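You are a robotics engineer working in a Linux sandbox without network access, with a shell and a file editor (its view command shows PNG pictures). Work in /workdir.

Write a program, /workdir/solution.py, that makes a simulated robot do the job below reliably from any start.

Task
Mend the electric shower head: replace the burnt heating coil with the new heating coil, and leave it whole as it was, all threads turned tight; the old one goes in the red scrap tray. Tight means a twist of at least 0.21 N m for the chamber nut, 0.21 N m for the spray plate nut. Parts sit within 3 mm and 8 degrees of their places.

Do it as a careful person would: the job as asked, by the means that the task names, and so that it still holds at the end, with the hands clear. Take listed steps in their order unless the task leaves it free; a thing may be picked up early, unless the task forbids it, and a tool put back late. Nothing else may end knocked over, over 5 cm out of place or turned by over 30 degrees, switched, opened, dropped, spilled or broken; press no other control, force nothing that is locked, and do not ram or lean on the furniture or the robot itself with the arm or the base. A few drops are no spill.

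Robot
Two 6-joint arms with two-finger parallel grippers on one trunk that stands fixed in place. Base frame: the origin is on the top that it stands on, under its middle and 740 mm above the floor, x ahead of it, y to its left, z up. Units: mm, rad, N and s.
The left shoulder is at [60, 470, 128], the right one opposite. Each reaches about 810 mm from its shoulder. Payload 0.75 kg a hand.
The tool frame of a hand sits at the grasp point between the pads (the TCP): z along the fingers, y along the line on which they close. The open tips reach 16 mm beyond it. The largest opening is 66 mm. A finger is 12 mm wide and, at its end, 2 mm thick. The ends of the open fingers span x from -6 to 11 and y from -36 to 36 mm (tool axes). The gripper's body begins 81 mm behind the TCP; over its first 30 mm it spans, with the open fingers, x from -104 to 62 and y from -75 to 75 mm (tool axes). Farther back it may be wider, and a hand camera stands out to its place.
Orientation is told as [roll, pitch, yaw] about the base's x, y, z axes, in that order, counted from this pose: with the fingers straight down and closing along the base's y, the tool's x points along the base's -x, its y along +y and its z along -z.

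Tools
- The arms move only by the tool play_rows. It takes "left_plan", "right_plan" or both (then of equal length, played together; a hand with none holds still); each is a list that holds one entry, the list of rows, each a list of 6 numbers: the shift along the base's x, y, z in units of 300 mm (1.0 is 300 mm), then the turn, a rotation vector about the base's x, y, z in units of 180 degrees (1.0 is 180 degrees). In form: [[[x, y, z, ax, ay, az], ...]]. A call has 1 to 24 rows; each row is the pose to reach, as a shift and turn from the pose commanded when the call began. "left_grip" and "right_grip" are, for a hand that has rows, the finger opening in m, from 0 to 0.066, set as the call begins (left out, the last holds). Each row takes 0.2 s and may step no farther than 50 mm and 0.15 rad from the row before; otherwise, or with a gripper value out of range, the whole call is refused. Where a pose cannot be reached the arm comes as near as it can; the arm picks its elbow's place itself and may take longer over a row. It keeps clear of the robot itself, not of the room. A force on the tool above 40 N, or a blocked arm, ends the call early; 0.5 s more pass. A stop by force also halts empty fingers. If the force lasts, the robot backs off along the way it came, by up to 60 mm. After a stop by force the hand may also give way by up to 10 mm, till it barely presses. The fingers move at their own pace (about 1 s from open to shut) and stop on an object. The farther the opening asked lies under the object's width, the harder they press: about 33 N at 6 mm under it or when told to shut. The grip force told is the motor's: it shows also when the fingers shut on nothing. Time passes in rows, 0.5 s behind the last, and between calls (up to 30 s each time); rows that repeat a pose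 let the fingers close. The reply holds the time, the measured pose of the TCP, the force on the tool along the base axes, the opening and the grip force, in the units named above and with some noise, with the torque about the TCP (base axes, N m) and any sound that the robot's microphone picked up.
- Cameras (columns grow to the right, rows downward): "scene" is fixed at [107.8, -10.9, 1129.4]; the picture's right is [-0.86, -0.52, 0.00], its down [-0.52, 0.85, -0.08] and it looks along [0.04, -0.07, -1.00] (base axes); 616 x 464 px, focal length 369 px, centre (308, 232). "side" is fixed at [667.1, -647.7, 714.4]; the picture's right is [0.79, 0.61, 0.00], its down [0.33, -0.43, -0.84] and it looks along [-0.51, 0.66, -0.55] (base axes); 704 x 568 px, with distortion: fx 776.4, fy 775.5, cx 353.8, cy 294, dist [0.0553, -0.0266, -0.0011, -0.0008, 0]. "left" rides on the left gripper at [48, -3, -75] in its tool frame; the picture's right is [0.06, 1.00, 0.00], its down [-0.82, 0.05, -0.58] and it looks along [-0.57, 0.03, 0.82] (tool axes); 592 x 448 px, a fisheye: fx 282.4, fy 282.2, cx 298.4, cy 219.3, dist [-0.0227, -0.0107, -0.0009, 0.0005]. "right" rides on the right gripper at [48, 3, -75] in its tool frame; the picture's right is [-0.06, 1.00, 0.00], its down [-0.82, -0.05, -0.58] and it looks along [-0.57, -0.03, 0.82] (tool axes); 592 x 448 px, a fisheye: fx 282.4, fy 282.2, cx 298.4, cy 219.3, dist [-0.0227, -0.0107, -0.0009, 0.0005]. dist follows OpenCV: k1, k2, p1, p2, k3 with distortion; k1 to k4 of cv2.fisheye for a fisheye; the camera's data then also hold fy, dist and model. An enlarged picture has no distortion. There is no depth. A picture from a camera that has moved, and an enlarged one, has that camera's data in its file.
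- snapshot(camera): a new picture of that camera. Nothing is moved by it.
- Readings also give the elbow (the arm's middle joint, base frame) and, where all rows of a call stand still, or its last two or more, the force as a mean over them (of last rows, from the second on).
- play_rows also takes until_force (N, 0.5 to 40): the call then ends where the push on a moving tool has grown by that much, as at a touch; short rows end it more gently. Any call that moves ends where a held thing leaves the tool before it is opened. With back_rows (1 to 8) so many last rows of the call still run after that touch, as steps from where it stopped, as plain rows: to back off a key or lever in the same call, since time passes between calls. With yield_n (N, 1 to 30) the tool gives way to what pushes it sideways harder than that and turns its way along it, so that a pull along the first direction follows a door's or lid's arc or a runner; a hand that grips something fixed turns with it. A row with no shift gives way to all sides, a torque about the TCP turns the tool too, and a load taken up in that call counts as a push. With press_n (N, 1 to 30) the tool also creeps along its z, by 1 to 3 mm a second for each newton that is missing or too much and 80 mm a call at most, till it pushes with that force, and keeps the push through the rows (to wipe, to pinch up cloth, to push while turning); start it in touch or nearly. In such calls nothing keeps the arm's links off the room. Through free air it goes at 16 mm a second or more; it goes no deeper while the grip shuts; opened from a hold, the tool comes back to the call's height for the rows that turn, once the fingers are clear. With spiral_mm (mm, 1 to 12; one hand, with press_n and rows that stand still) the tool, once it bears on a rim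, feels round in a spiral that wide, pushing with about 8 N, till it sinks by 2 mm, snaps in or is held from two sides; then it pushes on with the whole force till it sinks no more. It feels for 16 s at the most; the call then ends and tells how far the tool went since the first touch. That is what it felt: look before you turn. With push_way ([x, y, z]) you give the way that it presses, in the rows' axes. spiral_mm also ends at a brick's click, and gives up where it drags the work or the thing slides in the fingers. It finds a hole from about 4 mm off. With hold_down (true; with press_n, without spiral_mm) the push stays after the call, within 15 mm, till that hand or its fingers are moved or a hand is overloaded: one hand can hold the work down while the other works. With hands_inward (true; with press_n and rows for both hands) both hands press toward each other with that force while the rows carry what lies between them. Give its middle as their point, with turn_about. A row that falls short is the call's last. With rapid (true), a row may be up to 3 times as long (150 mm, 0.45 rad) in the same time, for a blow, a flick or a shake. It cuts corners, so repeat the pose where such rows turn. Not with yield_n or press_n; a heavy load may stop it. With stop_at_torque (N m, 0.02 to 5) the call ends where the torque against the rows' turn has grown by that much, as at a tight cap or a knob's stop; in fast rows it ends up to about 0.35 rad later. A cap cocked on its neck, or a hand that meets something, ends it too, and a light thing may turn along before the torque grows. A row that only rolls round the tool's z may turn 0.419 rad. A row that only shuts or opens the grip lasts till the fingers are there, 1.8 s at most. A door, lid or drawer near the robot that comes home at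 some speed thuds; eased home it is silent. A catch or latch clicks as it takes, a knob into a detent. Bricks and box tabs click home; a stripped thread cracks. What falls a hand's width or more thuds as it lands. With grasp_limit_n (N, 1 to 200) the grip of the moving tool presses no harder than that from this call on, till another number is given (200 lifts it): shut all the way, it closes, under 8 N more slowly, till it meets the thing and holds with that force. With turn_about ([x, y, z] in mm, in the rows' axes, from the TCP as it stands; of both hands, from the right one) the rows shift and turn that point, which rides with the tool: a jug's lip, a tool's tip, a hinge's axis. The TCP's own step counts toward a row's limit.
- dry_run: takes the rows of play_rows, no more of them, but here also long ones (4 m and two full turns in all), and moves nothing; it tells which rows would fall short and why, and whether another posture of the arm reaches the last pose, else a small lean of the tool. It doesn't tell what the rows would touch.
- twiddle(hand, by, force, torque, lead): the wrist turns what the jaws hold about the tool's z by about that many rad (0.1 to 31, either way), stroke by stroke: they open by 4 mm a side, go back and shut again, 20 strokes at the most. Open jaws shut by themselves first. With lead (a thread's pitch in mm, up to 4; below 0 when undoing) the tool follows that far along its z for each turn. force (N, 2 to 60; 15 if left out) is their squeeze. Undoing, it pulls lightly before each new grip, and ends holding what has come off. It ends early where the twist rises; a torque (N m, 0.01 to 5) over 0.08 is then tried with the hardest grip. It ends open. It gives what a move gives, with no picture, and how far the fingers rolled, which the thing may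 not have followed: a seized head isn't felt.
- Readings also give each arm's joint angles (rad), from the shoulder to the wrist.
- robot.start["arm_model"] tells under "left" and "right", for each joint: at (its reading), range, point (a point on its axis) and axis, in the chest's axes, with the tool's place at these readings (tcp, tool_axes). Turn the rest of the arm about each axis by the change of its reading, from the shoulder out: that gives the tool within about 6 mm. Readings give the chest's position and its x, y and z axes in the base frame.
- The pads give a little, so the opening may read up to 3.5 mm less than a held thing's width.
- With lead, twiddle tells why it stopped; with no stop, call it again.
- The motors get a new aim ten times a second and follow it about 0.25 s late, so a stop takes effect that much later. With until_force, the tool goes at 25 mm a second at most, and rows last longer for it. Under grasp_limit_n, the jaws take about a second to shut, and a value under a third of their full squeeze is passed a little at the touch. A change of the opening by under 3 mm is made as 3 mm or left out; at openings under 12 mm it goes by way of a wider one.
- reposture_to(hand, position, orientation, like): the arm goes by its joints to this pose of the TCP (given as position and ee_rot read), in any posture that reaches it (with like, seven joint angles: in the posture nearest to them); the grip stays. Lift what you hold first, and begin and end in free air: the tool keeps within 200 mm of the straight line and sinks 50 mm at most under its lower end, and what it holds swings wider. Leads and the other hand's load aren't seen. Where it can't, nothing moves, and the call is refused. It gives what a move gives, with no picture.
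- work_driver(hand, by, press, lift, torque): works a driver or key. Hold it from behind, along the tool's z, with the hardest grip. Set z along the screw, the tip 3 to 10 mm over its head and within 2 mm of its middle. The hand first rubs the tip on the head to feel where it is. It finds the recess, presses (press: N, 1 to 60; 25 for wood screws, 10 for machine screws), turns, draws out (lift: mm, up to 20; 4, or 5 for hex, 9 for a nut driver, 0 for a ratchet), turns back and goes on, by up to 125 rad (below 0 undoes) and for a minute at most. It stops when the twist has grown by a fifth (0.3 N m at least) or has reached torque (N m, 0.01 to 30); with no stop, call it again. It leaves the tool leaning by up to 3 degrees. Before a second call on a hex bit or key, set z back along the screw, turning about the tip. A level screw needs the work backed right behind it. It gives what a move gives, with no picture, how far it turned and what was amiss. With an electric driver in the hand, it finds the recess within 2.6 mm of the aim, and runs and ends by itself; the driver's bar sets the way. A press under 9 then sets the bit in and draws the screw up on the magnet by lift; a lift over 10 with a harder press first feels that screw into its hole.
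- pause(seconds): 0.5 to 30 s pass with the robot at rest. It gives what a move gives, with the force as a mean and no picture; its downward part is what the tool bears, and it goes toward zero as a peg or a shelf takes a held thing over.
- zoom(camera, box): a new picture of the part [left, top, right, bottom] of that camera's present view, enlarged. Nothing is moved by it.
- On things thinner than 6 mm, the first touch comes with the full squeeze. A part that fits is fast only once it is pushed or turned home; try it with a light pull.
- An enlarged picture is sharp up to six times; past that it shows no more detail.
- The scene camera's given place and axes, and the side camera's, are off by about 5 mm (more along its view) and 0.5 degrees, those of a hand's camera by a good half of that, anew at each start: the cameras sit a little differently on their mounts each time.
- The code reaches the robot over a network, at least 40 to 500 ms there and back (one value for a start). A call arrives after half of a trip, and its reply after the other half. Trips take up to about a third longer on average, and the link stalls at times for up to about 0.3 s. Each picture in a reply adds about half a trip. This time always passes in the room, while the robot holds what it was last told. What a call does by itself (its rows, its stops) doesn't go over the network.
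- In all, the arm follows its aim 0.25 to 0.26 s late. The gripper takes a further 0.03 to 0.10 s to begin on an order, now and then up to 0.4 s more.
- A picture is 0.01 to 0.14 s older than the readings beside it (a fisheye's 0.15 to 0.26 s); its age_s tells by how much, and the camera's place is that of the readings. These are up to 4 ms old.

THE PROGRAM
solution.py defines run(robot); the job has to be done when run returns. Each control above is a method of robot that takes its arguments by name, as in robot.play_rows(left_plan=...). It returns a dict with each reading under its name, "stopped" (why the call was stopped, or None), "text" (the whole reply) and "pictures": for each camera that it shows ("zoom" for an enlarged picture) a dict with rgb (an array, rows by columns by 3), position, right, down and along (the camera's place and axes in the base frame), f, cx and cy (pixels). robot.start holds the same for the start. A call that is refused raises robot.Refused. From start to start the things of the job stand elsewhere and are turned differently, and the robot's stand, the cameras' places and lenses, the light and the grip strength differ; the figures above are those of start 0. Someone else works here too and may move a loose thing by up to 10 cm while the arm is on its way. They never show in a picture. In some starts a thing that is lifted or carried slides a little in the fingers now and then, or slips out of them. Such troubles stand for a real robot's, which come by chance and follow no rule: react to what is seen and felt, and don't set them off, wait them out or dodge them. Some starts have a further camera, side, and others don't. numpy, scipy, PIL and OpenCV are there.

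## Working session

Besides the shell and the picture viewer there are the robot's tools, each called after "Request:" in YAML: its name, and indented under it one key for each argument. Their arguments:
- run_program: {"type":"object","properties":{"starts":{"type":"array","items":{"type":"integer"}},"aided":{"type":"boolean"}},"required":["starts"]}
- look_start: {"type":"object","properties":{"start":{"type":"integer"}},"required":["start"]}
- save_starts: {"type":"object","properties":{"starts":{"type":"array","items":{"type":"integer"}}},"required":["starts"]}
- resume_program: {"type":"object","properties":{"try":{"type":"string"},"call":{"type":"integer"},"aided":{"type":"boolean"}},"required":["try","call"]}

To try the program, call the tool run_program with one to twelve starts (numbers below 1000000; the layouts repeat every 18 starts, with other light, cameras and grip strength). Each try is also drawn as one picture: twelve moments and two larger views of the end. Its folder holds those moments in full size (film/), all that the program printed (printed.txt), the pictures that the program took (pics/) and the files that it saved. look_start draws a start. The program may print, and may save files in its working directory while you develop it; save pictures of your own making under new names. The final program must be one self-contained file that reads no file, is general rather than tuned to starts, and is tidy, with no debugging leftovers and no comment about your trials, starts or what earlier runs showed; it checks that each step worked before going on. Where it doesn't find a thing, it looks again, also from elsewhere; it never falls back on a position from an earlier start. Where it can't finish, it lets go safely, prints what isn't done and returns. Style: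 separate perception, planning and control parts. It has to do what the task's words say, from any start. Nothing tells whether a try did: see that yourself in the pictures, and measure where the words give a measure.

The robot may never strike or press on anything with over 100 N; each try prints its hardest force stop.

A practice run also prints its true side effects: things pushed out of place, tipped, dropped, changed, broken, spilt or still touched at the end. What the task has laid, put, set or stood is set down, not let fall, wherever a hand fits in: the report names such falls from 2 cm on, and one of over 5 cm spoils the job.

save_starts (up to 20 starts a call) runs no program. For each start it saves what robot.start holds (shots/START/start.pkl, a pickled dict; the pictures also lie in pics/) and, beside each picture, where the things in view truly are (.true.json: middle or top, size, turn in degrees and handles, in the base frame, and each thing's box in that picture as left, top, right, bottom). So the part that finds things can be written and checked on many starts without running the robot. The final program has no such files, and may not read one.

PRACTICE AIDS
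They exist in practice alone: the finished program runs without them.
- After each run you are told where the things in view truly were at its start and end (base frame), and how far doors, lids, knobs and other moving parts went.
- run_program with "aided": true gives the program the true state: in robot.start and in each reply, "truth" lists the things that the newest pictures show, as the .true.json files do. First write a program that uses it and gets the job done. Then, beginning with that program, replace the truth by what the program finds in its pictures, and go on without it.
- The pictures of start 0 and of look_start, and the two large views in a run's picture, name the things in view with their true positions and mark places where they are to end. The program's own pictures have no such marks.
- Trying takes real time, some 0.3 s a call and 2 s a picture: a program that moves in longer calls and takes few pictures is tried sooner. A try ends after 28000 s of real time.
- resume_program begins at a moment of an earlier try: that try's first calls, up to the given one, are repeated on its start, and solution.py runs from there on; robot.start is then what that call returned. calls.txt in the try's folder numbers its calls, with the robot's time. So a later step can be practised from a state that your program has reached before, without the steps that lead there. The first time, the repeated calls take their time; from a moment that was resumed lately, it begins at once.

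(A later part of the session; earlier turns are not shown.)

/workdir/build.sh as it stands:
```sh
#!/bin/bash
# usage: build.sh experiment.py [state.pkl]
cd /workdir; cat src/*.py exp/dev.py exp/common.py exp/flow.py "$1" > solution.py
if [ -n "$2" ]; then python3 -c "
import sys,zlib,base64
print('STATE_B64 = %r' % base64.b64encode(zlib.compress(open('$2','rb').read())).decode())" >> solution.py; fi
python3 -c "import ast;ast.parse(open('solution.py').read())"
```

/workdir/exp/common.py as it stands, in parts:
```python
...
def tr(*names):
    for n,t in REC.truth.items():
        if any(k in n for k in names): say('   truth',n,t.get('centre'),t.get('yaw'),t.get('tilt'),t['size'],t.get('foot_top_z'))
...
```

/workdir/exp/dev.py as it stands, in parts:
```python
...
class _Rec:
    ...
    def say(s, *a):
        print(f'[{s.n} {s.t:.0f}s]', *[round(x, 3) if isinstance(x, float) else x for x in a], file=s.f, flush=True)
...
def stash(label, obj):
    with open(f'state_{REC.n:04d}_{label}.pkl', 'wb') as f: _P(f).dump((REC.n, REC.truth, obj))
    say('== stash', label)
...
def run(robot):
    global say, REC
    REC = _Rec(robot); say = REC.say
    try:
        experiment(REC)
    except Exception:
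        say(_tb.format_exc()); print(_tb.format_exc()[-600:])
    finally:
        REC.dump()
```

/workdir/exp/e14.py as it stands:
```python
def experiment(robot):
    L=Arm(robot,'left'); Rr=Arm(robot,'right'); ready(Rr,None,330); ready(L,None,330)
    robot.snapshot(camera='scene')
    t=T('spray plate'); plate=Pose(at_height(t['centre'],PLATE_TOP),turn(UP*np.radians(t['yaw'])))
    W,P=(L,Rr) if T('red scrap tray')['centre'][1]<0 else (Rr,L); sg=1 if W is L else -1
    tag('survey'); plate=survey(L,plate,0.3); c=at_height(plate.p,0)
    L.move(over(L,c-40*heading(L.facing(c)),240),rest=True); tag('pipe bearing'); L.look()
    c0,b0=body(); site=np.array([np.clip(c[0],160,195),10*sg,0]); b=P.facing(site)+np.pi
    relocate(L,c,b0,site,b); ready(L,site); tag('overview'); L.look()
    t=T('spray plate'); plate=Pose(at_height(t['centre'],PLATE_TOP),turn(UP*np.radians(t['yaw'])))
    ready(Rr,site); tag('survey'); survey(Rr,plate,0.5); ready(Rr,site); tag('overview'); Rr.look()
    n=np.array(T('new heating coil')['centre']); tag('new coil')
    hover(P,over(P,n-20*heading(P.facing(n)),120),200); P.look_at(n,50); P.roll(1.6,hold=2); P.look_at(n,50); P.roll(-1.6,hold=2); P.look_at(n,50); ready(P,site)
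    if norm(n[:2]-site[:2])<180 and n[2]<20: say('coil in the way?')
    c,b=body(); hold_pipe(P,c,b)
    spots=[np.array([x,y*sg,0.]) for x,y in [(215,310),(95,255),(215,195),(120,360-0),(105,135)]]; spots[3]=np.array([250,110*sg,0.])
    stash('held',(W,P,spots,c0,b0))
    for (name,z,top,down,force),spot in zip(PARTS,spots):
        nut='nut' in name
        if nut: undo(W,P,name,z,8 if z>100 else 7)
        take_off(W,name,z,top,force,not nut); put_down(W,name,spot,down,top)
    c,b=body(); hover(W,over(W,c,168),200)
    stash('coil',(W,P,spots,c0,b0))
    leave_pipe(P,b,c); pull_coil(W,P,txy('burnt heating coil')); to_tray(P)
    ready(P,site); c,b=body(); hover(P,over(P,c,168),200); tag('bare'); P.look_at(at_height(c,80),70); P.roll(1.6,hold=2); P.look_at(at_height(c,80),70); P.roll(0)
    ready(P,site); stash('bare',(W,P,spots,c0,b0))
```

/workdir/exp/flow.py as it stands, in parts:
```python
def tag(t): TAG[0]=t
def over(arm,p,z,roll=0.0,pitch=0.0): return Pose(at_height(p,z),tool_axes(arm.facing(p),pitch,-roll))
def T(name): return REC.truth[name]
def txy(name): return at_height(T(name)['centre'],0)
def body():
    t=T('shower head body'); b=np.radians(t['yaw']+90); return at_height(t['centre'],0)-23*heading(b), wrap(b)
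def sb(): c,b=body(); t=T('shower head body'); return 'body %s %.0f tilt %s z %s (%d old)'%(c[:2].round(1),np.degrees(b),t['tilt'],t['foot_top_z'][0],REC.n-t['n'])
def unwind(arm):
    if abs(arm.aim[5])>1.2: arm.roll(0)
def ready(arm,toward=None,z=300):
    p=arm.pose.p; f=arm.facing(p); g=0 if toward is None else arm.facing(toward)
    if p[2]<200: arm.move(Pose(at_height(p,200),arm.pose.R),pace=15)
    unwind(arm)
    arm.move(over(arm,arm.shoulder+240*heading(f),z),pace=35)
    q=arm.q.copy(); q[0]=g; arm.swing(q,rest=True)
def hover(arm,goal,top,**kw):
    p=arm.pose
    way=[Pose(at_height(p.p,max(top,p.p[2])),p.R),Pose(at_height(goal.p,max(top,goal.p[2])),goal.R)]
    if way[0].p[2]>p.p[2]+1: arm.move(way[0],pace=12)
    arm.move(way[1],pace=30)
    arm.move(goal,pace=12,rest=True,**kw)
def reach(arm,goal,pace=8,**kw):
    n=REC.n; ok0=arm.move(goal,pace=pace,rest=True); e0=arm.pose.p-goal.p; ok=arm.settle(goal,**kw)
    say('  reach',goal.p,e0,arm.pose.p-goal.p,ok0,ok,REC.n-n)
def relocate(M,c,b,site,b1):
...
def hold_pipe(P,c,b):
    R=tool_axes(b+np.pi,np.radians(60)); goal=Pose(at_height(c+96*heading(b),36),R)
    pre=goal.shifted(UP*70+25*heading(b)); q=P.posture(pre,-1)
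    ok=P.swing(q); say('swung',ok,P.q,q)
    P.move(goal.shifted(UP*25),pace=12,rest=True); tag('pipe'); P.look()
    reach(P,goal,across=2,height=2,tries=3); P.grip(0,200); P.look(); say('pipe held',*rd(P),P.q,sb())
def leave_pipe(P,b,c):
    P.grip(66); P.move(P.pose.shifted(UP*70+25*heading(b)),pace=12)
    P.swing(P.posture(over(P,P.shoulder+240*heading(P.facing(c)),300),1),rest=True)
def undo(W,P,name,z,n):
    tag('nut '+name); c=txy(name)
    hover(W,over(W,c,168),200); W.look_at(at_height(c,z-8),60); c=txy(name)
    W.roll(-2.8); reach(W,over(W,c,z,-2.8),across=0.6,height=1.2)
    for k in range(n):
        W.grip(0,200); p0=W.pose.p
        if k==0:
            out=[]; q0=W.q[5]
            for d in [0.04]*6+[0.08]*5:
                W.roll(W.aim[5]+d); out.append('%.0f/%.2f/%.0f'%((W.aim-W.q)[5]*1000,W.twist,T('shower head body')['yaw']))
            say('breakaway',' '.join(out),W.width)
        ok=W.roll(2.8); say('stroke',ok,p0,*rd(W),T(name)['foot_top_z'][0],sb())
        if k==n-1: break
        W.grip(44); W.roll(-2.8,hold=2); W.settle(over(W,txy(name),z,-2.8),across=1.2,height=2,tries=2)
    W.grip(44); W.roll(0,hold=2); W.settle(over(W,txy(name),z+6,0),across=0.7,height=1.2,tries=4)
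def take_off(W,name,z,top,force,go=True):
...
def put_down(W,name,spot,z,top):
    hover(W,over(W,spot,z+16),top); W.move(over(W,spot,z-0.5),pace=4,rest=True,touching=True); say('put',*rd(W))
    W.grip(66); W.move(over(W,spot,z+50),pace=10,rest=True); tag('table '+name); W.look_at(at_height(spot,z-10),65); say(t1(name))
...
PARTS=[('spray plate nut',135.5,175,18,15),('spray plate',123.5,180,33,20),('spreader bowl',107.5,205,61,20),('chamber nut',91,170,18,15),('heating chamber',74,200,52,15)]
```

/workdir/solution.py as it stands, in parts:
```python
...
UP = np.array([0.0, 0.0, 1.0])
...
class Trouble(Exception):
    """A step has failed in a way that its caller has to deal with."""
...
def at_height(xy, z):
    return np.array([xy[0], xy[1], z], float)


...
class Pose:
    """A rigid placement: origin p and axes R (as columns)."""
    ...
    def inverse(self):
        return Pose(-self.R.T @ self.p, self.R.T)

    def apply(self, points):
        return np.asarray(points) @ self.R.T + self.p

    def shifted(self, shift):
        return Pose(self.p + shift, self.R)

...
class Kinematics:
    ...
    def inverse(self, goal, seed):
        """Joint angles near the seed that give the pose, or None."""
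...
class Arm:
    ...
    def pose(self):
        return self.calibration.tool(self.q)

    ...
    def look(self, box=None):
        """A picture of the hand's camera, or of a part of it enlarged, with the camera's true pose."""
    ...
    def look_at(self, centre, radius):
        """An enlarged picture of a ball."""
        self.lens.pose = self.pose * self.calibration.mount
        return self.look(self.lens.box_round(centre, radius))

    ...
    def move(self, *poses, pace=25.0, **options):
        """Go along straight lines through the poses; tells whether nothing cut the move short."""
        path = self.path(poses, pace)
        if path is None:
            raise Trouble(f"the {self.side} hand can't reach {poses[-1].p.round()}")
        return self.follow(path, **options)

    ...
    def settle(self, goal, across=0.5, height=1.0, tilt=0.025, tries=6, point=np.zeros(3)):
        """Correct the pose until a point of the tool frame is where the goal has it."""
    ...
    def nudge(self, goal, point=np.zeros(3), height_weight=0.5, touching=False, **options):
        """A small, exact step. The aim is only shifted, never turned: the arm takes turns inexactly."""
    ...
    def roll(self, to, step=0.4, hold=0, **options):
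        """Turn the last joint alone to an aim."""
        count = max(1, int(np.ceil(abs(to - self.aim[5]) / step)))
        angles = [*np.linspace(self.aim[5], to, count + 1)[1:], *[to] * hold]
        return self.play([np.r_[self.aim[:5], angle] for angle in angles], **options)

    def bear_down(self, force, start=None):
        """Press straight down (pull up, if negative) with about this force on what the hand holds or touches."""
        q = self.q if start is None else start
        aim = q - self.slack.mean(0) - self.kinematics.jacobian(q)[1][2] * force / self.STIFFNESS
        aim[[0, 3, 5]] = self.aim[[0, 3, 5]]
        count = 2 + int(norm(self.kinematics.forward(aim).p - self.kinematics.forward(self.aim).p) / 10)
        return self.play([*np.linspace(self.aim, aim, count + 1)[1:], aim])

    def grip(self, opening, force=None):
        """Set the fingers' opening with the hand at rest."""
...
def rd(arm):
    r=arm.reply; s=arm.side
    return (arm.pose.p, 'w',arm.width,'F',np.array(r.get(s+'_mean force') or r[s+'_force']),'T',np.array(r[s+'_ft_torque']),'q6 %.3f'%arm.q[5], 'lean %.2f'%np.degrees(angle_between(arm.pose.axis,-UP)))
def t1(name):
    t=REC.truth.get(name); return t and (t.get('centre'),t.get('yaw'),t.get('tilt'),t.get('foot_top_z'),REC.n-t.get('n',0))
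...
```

```bash
cd /workdir && python3 - <<'E'
s=open('exp/flow.py').read()
s=s.replace("def txy(name): return at_height(T(name)['centre'],0)","def txy(name): return at_height(T(name)['centre'],0) if name in REC.truth else body()[0]")
s=s.replace("W.roll(-2.8); reach(W,over(W,c,z,-2.8),across=0.6,height=1.2)","W.roll(-2.8); reach(W,over(W,c,z,-2.8),across=0.6,height=1.2)")
s+='''
def pick(A,name,z,force,top,roll=0.0):
    c=txy(name); hover(A,over(A,c,z+45,roll),top); tag('table '+name); A.look_at(at_height(c,z-10),65); c=txy(name)
    reach(A,over(A,c,z,roll),across=0.6,height=1.0); A.grip(0,force); p=A.pose
    mouth=p.inverse().apply(at_height(txy(name),T(name)['foot_top_z'][0]))
    A.move(Pose(at_height(p.p,z+25),p.R),pace=8,rest=True); tag('in hand '+name); A.look_at(A.pose.p-UP*12,45); say('picked',name,A.width,mouth)
    return mouth
def at_mouth(A,mouth,p,R): return Pose(p-R@mouth,R)
RING=[(0,0),(1,0),(-0.5,0.87),(-0.5,-0.87),(1,1.7),(-2,0),(1,-1.7),(2,0),(-1,1.7),(-1,-1.7)]
def enter(A,name,mouth,c,level,depth,R,first=()):
    for k,o in enumerate([*first,*RING]):
        p=c+[o[0],o[1],0]
        ok=A.settle(at_mouth(A,mouth,at_height(p,level+3),R),across=0.5,height=1.5,tries=4,point=mouth); m0=A.pose.apply(mouth)
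        A.nudge(at_mouth(A,mouth,at_height(p,level-depth),R),mouth,touching=True); m=A.pose.apply(mouth)
        say('peck',o,ok,m0-c,m-c,t1(name),sb())
        if m[2]<level-depth/2: return True
        A.move(at_mouth(A,mouth,at_height(p,level+9),R),pace=5,rest=True)
    raise Trouble('no way in')
def put_on(A,name,mouth,home,roll=0.0,step=False,first=(),release=True):
    c=body()[0]; R=over(A,c,0,roll).R
    top=128+mouth[2]+22
    hover(A,at_mouth(A,mouth,at_height(c,140),R).shifted(0),top+5); tag('over '+name); A.look(); c=body()[0]
    enter(A,name,mouth,c,128,6,R,first)
    if step:
        A.move(at_mouth(A,mouth,at_height(c,92),R),pace=6,rest=True); say('at step',A.pose.apply(mouth)-c,t1(name))
        enter(A,name,mouth,c,83,6,R)
    ok=A.move(at_mouth(A,mouth,at_height(c,home-3),R),pace=5,rest=True,touching=True); say('down',ok,A.pose.apply(mouth)-c,*rd(A),t1(name),sb())
    if release:
        A.grip(66); A.move(over(A,c,168,roll),pace=10,rest=True); tag('on head '+name); A.look_at(at_height(c,max(80,home+10)),65); say('on',t1(name),sb())
def do_up(W,name,z):
    for k in range(10):
        if k: W.grip(0,200)
        else: W.bear_down(5)
        p0=W.pose.p; ok=W.roll(-2.8,stop_at_torque=0.1); say('stroke',ok,p0,*rd(W),t1(name),sb())
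        if not ok: break
        if k==0: W.bear_down(0)
        W.grip(44); W.roll(2.8,hold=2); W.settle(over(W,txy(name),z,2.8),across=1.2,height=2,tries=2)
    W.grip(44); W.roll(1,hold=2); W.settle(over(W,txy(name),z,1),across=1,height=1.5,tries=2); W.grip(0,200); out=[]; q0=W.q[5]
    for k in range(24):
        W.roll(W.aim[5]-0.05,hold=1); out.append('%.0f/%.0f/%.2f/%.0f/%.0f'%((W.q[5]-q0)*1000,(W.aim-W.q)[5]*1000,W.twist,T(name)['yaw'],T('shower head body')['yaw']))
        if abs(W.twist)>0.36: break
    say('tight',' '.join(out),t1(name),sb()); W.roll(W.q[5]); W.grip(50); W.move(over(W,txy(name),168,W.q[5]),pace=10,rest=True); unwind(W)
    tag('on head '+name); W.look_at(at_height(txy(name),z-8),65); say(t1(name),sb())
'''
open('exp/flow.py','w').write(s)
s=open('exp/e14.py').read()
s=s.replace("take_off(W,name,z,top,force,not nut); put_down(W,name,spot,down,top)","take_off(W,name,z,top,force,not nut); put_down(W,name,spot,down,top); stash('off',(W,P,spots,c0,b0))")
s+='''    name='new heating coil'; mouth=pick(P,name,T(name)['foot_top_z'][1]+7,20,200)
    put_on(P,name,mouth,27,step=True,first=[(2.5,0),(1.7,0)],release=False); c=body()[0]
    P.grip(50); z=T(name)['foot_top_z'][1]+16; P.move(over(P,c,z+10),pace=6,rest=True); P.grip(19); reach(P,over(P,body()[0],z+2),across=1,height=1.5); q=P.q.copy()
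    for F in (6,10,14,18,22,26,30):
        ok=P.bear_down(F,q); say('push',F,ok,*rd(P),t1(name))
        if 'click' in P.reply['text'] or not ok: break
    P.bear_down(0); P.grip(50); P.move(over(P,c,168),pace=10,rest=True); tag('on head '+name); P.look_at(at_height(c,80),65)
    ready(P,site); c,b=body(); hold_pipe(P,c,b); stash('new',(W,P,spots,c0,b0))
    for name,z,top,down,force in PARTS[::-1]:
        nut='nut' in name; home={'heating chamber':22,'chamber nut':78,'spreader bowl':46,'spray plate':90,'spray plate nut':122}[name]
        mouth=pick(W,name,down+0.5,33 if nut else force,200)
        if nut: W.move(Pose(at_height(W.pose.p,170),W.pose.R),pace=15); W.roll(2.8)
        put_on(W,name,mouth,home,2.8*nut,step=name=='chamber nut',first=[(2.5,0),(1.7,0)],release=not nut)
        if nut: do_up(W,name,z)
        stash('on',(W,P,spots,c0,b0))
    c,b=body(); ready(W,site); leave_pipe(P,b,c); ready(Rr,None); relocate(L,c,b,c0,b0); ready(L,None)
'''
open('exp/e14.py','w').write(s)
s=open('exp/dev.py').read()
s=s.replace("say(_tb.format_exc()); print(_tb.format_exc()[-600:])","say(_tb.format_exc()[-700:]); print(_tb.format_exc().strip().split('\\n')[-1])")
open('exp/dev.py','w').write(s)
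E
./build.sh exp/e14.py; python3 -m pyflakes solution.py 2>/dev/null | head
```

```text
(no output)
```

Request:
run_program:
  starts: [0,1,3,5]
  aided: true

```text
start 0: the program ran to its end; ended at 1199 s after 704 calls; force stops 12, the hardest at 59 N; side effects: shower body is still touched; shower rose is still touched; shower knob is still touched; picture: runs/024_start0/film.png
truly, at the start (base frame, mm): shower head body middle [205.0, 53.0, 64.0], turned 88.0 degrees; spreader bowl middle [228.0, 52.0, 74.0], turned 88.0 degrees; spray plate middle [228.0, 52.0, 103.0], turned 88.0 degrees; new heating coil middle [232.0, 243.0, 29.0], turned 145.0 degrees; spray plate nut middle [228.0, 52.0, 123.0], turned 88.0 degrees; scrap tray top [21.0, 266.0, 4.0], turned 100.0 degrees; spare coil board middle [210.0, 250.0, 5.0], turned 123.0 degrees; red scrap tray middle [21.0, 266.0, 13.0], turned 100.0 degrees
truly, at the end (base frame, mm): shower head body middle [187.0, -27.0, 64.0], turned -1.0 degrees; heating chamber middle [186.0, -50.0, 84.0], turned -3.0 degrees; spreader bowl middle [187.0, -50.0, 97.0], turned 13.0 degrees; spray plate middle [187.0, -51.0, 126.0], turned 13.0 degrees; new heating coil middle [186.0, -50.0, 85.0], turned 126.0 degrees; spray plate nut middle [190.0, -49.0, 146.0], turned -147.0 degrees; burnt heating coil middle [187.0, -50.0, 45.0], turned 87.0 degrees; scrap tray top [21.0, 266.0, 4.0], turned 100.0 degrees; spare coil board middle [210.0, 250.0, 5.0], turned 123.0 degrees; red scrap tray middle [21.0, 266.0, 13.0], turned 100.0 degrees; shower head leaflet middle [-201.0, 55.0, 133.0], turned 83.0 degrees
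<run_path>.Trouble: no way in

start 1: the program ran to its end; ended at 717 s after 427 calls; force stops 1, the hardest at 41 N; side effects: none; picture: runs/024_start1/film.png
truly, at the start (base frame, mm): shower head body middle [124.0, 131.0, 64.0], turned -97.0 degrees; spreader bowl middle [101.0, 134.0, 74.0], turned -97.0 degrees; spray plate middle [101.0, 134.0, 103.0], turned -97.0 degrees; new heating coil middle [88.0, -242.0, 29.0], turned 135.0 degrees; spray plate nut middle [101.0, 134.0, 123.0], turned -97.0 degrees; scrap tray top [215.0, -243.0, 4.0], turned -104.0 degrees; shower head leaflet middle [439.0, 50.0, 133.0], turned -103.0 degrees; red scrap tray middle [215.0, -243.0, 13.0], turned -104.0 degrees; spare coil board middle [57.0, -195.0, 5.0], turned -59.0 degrees
truly, at the end (base frame, mm): shower head body middle [167.0, 5.0, 64.0], turned -177.0 degrees; heating chamber middle [106.0, 135.0, 25.0], turned 164.0 degrees; spreader bowl middle [214.0, 196.0, 28.0], turned -177.0 degrees; spray plate middle [95.0, 254.0, 13.0], turned 83.0 degrees; new heating coil middle [166.0, 28.0, 45.0], turned 128.0 degrees; chamber nut middle [251.0, 110.0, 6.0], turned -92.0 degrees; spray plate nut middle [213.0, 311.0, 7.0], turned -80.0 degrees; burnt heating coil middle [213.0, -246.0, 24.0], turned 158.0 degrees; scrap tray top [215.0, -242.0, 4.0], turned -104.0 degrees; red scrap tray middle [215.0, -242.0, 13.0], turned -104.0 degrees; shower head leaflet middle [439.0, 50.0, 133.0], turned -103.0 degrees; spare coil board middle [57.0, -195.0, 5.0], turned -59.0 degrees
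<run_path>.Trouble: the right hand can't reach [171. -68.  61.]

start 3: the program ran to its end; ended at 1352 s after 764 calls; force stops 1, the hardest at 41 N; side effects: none; picture: runs/024_start3/film.png
truly, at the start (base frame, mm): shower head body middle [66.0, 145.0, 64.0], turned -103.0 degrees; spreader bowl middle [44.0, 150.0, 74.0], turned -103.0 degrees; spray plate middle [44.0, 150.0, 103.0], turned -103.0 degrees; new heating coil middle [74.0, -270.0, 29.0], turned -75.0 degrees; spray plate nut middle [44.0, 150.0, 123.0], turned -103.0 degrees; scrap tray top [235.0, -245.0, 4.0], turned -95.0 degrees; red scrap tray middle [235.0, -245.0, 13.0], turned -95.0 degrees; shower head leaflet middle [452.0, 7.0, 133.0], turned -79.0 degrees
truly, at the end (base frame, mm): shower head body middle [69.0, 141.0, 64.0], turned -102.0 degrees; spreader bowl middle [46.0, 146.0, 74.0], turned -105.0 degrees; spray plate middle [46.0, 145.0, 103.0], turned -108.0 degrees; new heating coil middle [46.0, 146.0, 45.0], turned 13.0 degrees; spray plate nut middle [46.0, 146.0, 123.0], turned 83.0 degrees; burnt heating coil middle [229.0, -250.0, 24.0], turned 162.0 degrees; scrap tray top [235.0, -245.0, 4.0], turned -95.0 degrees; red scrap tray middle [235.0, -245.0, 13.0], turned -95.0 degrees; spare coil board middle [63.0, -224.0, 5.0], turned -112.0 degrees

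start 5: the program ran to its end; ended at 604 s after 356 calls; force stops 3, the hardest at 41 N; side effects: shower body is still touched; picture: runs/024_start5/film.png
truly, at the start (base frame, mm): shower head body middle [160.0, -22.0, 64.0], turned -91.0 degrees; spreader bowl middle [137.0, -22.0, 74.0], turned -91.0 degrees; spray plate middle [137.0, -22.0, 103.0], turned -91.0 degrees; new heating coil middle [11.0, -281.0, 29.0], turned 168.0 degrees; spray plate nut middle [137.0, -22.0, 123.0], turned -91.0 degrees; scrap tray top [202.0, -253.0, 4.0], turned -85.0 degrees; red scrap tray middle [202.0, -253.0, 13.0], turned -85.0 degrees
truly, at the end (base frame, mm): shower head body middle [146.0, 4.0, 100.0], turned -163.0 degrees; heating chamber middle [105.0, 133.0, 25.0], turned 167.0 degrees; spreader bowl middle [215.0, 194.0, 28.0], turned -175.0 degrees; spray plate middle [96.0, 252.0, 13.0], turned 165.0 degrees; new heating coil middle [11.0, -281.0, 29.0], turned 168.0 degrees; chamber nut middle [250.0, 108.0, 6.0], turned -105.0 degrees; spray plate nut middle [215.0, 310.0, 7.0], turned -115.0 degrees; burnt heating coil middle [139.0, 26.0, 82.0], turned -155.0 degrees; scrap tray top [202.0, -253.0, 4.0], turned -85.0 degrees; shower head leaflet middle [445.0, 52.0, 133.0], turned -70.0 degrees; spare coil board middle [51.0, -231.0, 5.0], turned -98.0 degrees; red scrap tray middle [202.0, -253.0, 13.0], turned -85.0 degrees
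Refused: row 1 steps farther than a row can; nothing moved
```

```bash
cd /workdir; cat > tools/tr.sh <<'E'
#!/bin/bash
# tr.sh run from to [width]
awk -v a=$2 -v b=$3 '{n=substr($1,2)+0; if(n>=a&&n<=b)print}' /workdir/runs/$1/trace.txt | sed -E 's/ +/ /g; s/\[ /[/g; s/ \]/]/g; s/\(0 old\)//; s/([0-9])\.0([],) ])/\1\2/g; s/\.([0-9])[0-9]([] ])/.\1\2/g' | cut -c1-${4:-230}
E
chmod +x tools/tr.sh; tools/tr.sh 024_start3 228 480 | grep -v "stroke\| reach\|stash"
```

```text
[246 394s] breakaway 7/-0.03/167 5/0.07/167 21/0.17/167 33/0.27/167 41/0.34/167 55/0.44/167 51/0.41/167 31/0.22/167 23/0.12/167 20/0.13/167 11/0.03/167 29.6
[288 480s] hold chamber nut [160.3 8.8 97.1] w 30 F [0.7 -2.0 0.1] T [0.2 -0.0 0.0] q6 -0.004 lean 0.80
[290 482s] lifted body [160.2 8.4] -103 tilt 0 z 0  ([159, 8, 97], -113, 0, [91, 103], 0)
[292 485s] up body [160.2 8.4] -103 tilt 0 z 0  ([159, 7, 158], -113, 0, [152, 164], 0)
[295 494s] put [249.5 109.8 18.7] w 30 F [-2.1 3.2 10.5] T [0.1 0.1 -0.0] q6 -0.036 lean 0.08
[298 498s] ([250, 109, 6], -99, 0, [0, 12], 0)
[309 518s] hold heating chamber [159.7 9.1 73.8] w 48.1 F [0.6 -3.5 0.2] T [-0.1 -0.0 -0.0] q6 -0.038 lean 0.63
[311 521s] lifted body [160.2 8.4] -103 tilt 0 z 0  ([160, 10, 60], 167, 1, [35, 85], 0)
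[313 525s] up body [160.2 8.4] -103 tilt 0 z 0  ([159, 9, 174], 167, 0, [149, 199], 0)
[316 534s] put [104.8 135.6 51.6] w 48.1 F [0.9 -0.4 8.8] T [0.1 0.1 -0.0] q6 -0.041 lean 0.49
[319 538s] ([105, 135, 25], 162, 0, [0, 50], 0)
[335 571s] stud held [158.5 15.3 115.8] w 5.2 F [0.8 -2.3 1.8] T [0.0 0.0 -0.0] q6 -0.045 lean 82.0 [-1.3 0.2 2.4 0.0 -0.9 -0.0] body [160.2 8.4] -103 tilt 0 z 0 
[342 583s] coil held [159.9 8.8 60.7] w 30.7 F [-0.9 -4.3 0.9] T [0.2 -0.0 -0.0] q6 0.019 lean 30.5 [1.3 0.2 1.8 0.0 0.4 0.0] body [160.2 9.4] -103 tilt 0 z 0 
[344 586s] pull 4 True True W [158.3 15.9 115.6] [-1.5 6.7 15.1] P [159.7 8.8 60.7] [-0.2 0. -6.7] body [160.2 8.4] -103 tilt 0 z 0  ([160, 9, 45], 167, 0, [25, 65], 0)
[346 589s] pull 7 True True W [158.4 15.9 115.6] [-1.7 4.3 19.5] P [159.7 8.8 60.7] [-0.1 -1.3 -13.2] body [160.2 8.4] -103 tilt 0 z 0  ([160, 9, 45], 167, 0, [25, 65], 0)
[348 591s] pull 10 True True W [158.3 15.8 113.4] [-0.6 4.1 23.3] P [159.3 8.7 60.7] [0. 0.5 -15.8] body [160.2 8.4] -103 tilt 0 z 0  ([160, 9, 45], 167, 0, [25, 65], 0)
[350 594s] <play_rows> ['heard: pop']
[350 594s] pull 13 True True W [158.2 16.2 111.8] [-0.2 -0.7 27.5] P [160.1 11.1 66.4] [-2. -7.2 -8.8] body [160.2 9.4] -103 tilt 0 z 0  ([160, 10, 51], 169, 0, [30, 71], 0)
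[352 596s] pull 16 True True W [158.4 17.7 107.4] [-0.4 2.9 33.6] P [160.3 12.3 69.2] [-2.8 -10.7 -9.7] body [161.2 10.4] -103 tilt 0 z 0  ([161, 12, 53], 169, 0, [33, 73], 0)
[354 599s] pull 19 True True W [159.5 20.5 96.9] [1.1 -0.6 30.3] P [161.4 15.5 74.3] [-2.1 -10.3 -11.2] body [161.8 14.5] -102 tilt 0 z 0  ([162, 15, 59], 169, 0, [39, 79], 0)
[358 609s] relaxed [161.1 14.1 79.8] [162.6 18.6 108.] body [161.2 9.4] -103 tilt 0 z 0  ([161, 9, 63], 170, 3, [42, 84], 0)
[363 623s] out [162.0 9.1 182.6] w 30 F [-0.2 0.7 -5.2] T [0.1 -0.1 0.] q6 0.011 lean 29.2 body [163. 16.9] -95 tilt 0 z 0  ([161, 5, 162], -173, 5, [140, 185], 0)
[367 633s] tray [236.0 -243.6 44.1] w 30 F [-0.0 -0.5 10.8] T [-0.2 0.3 -0.0] q6 0.029 lean 25.8 [0.8 -0.2 2.5 0.0 0.3 0.0]
[370 638s] ([229, -250, 24], 162, 0, [4, 44], 0)
[396 681s] picked new heating coil 32.9 [0.6 3.9 45.3]
[402 692s] peck (2.5, 0) True [2.7 0.3 131.4] [2.7 0.4 128.5] ([170, 15, 148], -82, 1, [128, 168], 0) body [163. 16.9] -95 tilt 0 z 0 
[408 702s] peck (1.7, 0) True [1.3 -0.2 131.] [1.9 0.6 128.2] ([169, 15, 148], -82, 1, [128, 169], 0) body [163. 16.9] -95 tilt 0 z 0 
[412 709s] peck (0, 0) True [0.1 -0.3 129.6] [0.7 1.0 128.0] ([168, 15, 148], -82, 1, [128, 169], 0) body [163. 16.9] -95 tilt 0 z 0 
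[418 719s] peck (1, 0) False [0.4 -0.1 131.3] [0.8 0.9 127.7] ([168, 15, 148], -82, 2, [127, 169], 0) body [163. 16.9] -95 tilt 0 z 0 
[424 729s] peck (-0.5, 0.87) False [-1.0 0.7 130.9] [-1.2 1.5 120.4] ([166, 16, 141], -81, 2, [120, 162], 0) body [163. 16.9] -95 tilt 0 z 0 
[425 732s] at step [-2.1 0.2 89.3] ([165, 15, 110], -82, 1, [90, 130], 0)
[430 740s] peck (0, 0) False [-0.6 0.4 87.1] [-1.2 0.5 78.4] ([165, 16, 99], -81, 4, [78, 121], 0) body [164. 16.9] -95 tilt 0 z -1 
[431 744s] down True [-2.3 1.7 30.8] [164.6 17.8 76.2] w 32.2 F [-1.3 1.9 3.7] T [-0.1 0.1 0.] q6 0.022 lean 0.8 ([165, 18, 53], -74, 1, [32, 73], 0) body [164.8 17.8] -97 tilt 0 z 0 
[438 755s] push 6 True [164.5 15.7 81.1] w 20.7 F [1.1 0. 2.] T [-0.0 0. -0.0] q6 0.010 lean 0.2 ([164, 18, 46], -72, 0, [26, 66], 0)
[439 756s] push 10 True [164.6 15.1 79.9] w 20.7 F [1. 1.5 10.6] T [0.0 -0.1 0.0] q6 0.010 lean 0.4 ([164, 18, 46], -72, 0, [26, 66], 0)
[440 757s] push 14 True [164.4 14.6 79.6] w 20.7 F [0. -2.4 15.4] T [0.2 0. 0.0] q6 0.010 lean 0.5 ([164, 18, 46], -72, 1, [25, 66], 0)
[441 759s] <play_rows> ['heard: snap']
[441 759s] push 18 True [164.5 15.4 79.1] w 20.7 F [2.3 6. 25.] T [-0.1 0.0 0.0] q6 0.006 lean 0.4 ([164, 18, 45], -72, 0, [25, 65], 0)
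[442 760s] push 22 True [164.6 15.3 79.1] w 20.7 F [-1.1 -4.4 28.8] T [0.1 -0.1 0.0] q6 0.007 lean 0.4 ([164, 18, 45], -72, 0, [25, 65], 0)
[443 761s] <play_rows> stopped in row 3 (right hand): the force on the tool passed its limit at 41 N (the readings are from after the stop); the commanded pose is now the measured one ['stops so far: 1, the hardest at 41 N', 'stop
[443 761s] push 26 False [164.4 15.5 79.2] w 20.7 F [1.2 4.7 2.6] T [-0.2 -0.0 0.0] q6 0.007 lean 0.3 ([164, 18, 45], -72, 0, [25, 65], 0)
[444 762s] <play_rows> ['stops so far: 1, the hardest at 41 N']
[445 764s] <play_rows> ['stops so far: 1, the hardest at 41 N']
[446 767s] <play_rows> ['stops so far: 1, the hardest at 41 N']
[448 769s] <play_rows> ['stops so far: 1, the hardest at 41 N']
[449 771s] <play_rows> ['stops so far: 1, the hardest at 41 N']
[450 773s] <play_rows> ['stops so far: 1, the hardest at 41 N']
[451 778s] <play_rows> ['stops so far: 1, the hardest at 41 N']
[451 778s] swung True [1.2 -0.1 2.5 -0.5 -0.3 -0.4] [1.2 -0.1 2.5 -0.5 -0.3 -0.4]
[452 780s] <play_rows> ['stops so far: 1, the hardest at 41 N']
[454 783s] <play_rows> ['stops so far: 1, the hardest at 41 N']
[455 784s] <play_rows> ['stops so far: 1, the hardest at 41 N']
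[456 786s] <play_rows> ['stops so far: 1, the hardest at 41 N']
[457 787s] <play_rows> ['stops so far: 1, the hardest at 41 N']
[458 787s] pipe held [154.4 -77.7 35.] w 26.3 F [-1.5 -6.6 0.2] T [0.3 0.0 0.2] q6 -0.132 lean 59.0 [1.2 0.1 2.5 -0.2 -0.5 -0.1] body [164.4 17.9] -96 tilt 0 z 0 
[459 789s] <play_rows> ['stops so far: 1, the hardest at 41 N']
[460 792s] <play_rows> ['stops so far: 1, the hardest at 41 N']
[462 795s] <play_rows> ['stops so far: 1, the hardest at 41 N']
[463 797s] <play_rows> ['stops so far: 1, the hardest at 41 N']
[464 798s] <play_rows> ['stops so far: 1, the hardest at 41 N']
[465 800s] <play_rows> ['stops so far: 1, the hardest at 41 N']
[466 802s] <play_rows> ['stops so far: 1, the hardest at 41 N']
[467 804s] <play_rows> ['stops so far: 1, the hardest at 41 N']
[468 804s] <play_rows> ['stops so far: 1, the hardest at 41 N']
[469 807s] <play_rows> ['stops so far: 1, the hardest at 41 N']
[470 807s] picked heating chamber 48.1 [-2.0 0.6 51.1]
[471 810s] <play_rows> ['stops so far: 1, the hardest at 41 N']
[472 812s] <play_rows> ['stops so far: 1, the hardest at 41 N']
[473 813s] <play_rows> ['stops so far: 1, the hardest at 41 N']
[475 816s] <play_rows> ['stops so far: 1, the hardest at 41 N']
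[476 817s] <play_rows> ['stops so far: 1, the hardest at 41 N']
[477 819s] <play_rows> ['stops so far: 1, the hardest at 41 N']
[478 820s] <play_rows> ['stops so far: 1, the hardest at 41 N']
[478 820s] peck (2.5, 0) True [2.7 0.2 132.3] [1.9 2.7 120.4] ([165, 21, 146], 168, 0, [120, 171], 0) body [164.8 18.8] -97 tilt 0 z 0 
[479 826s] <play_rows> ['stops so far: 1, the hardest at 41 N']
[480 827s] <play_rows> ['stops so far: 1, the hardest at 41 N']
[480 827s] down True [0.4 -0.3 23.9] [163.8 21.1 75.0] w 48.1 F [1.1 -3.8 4.0] T [0.1 0. 0.0] q6 -0.038 lean 1.0 ([164, 19, 49], 169, 2, [23, 75], 0) body [164.4 18.9] -96 tilt 0 z 0 
```

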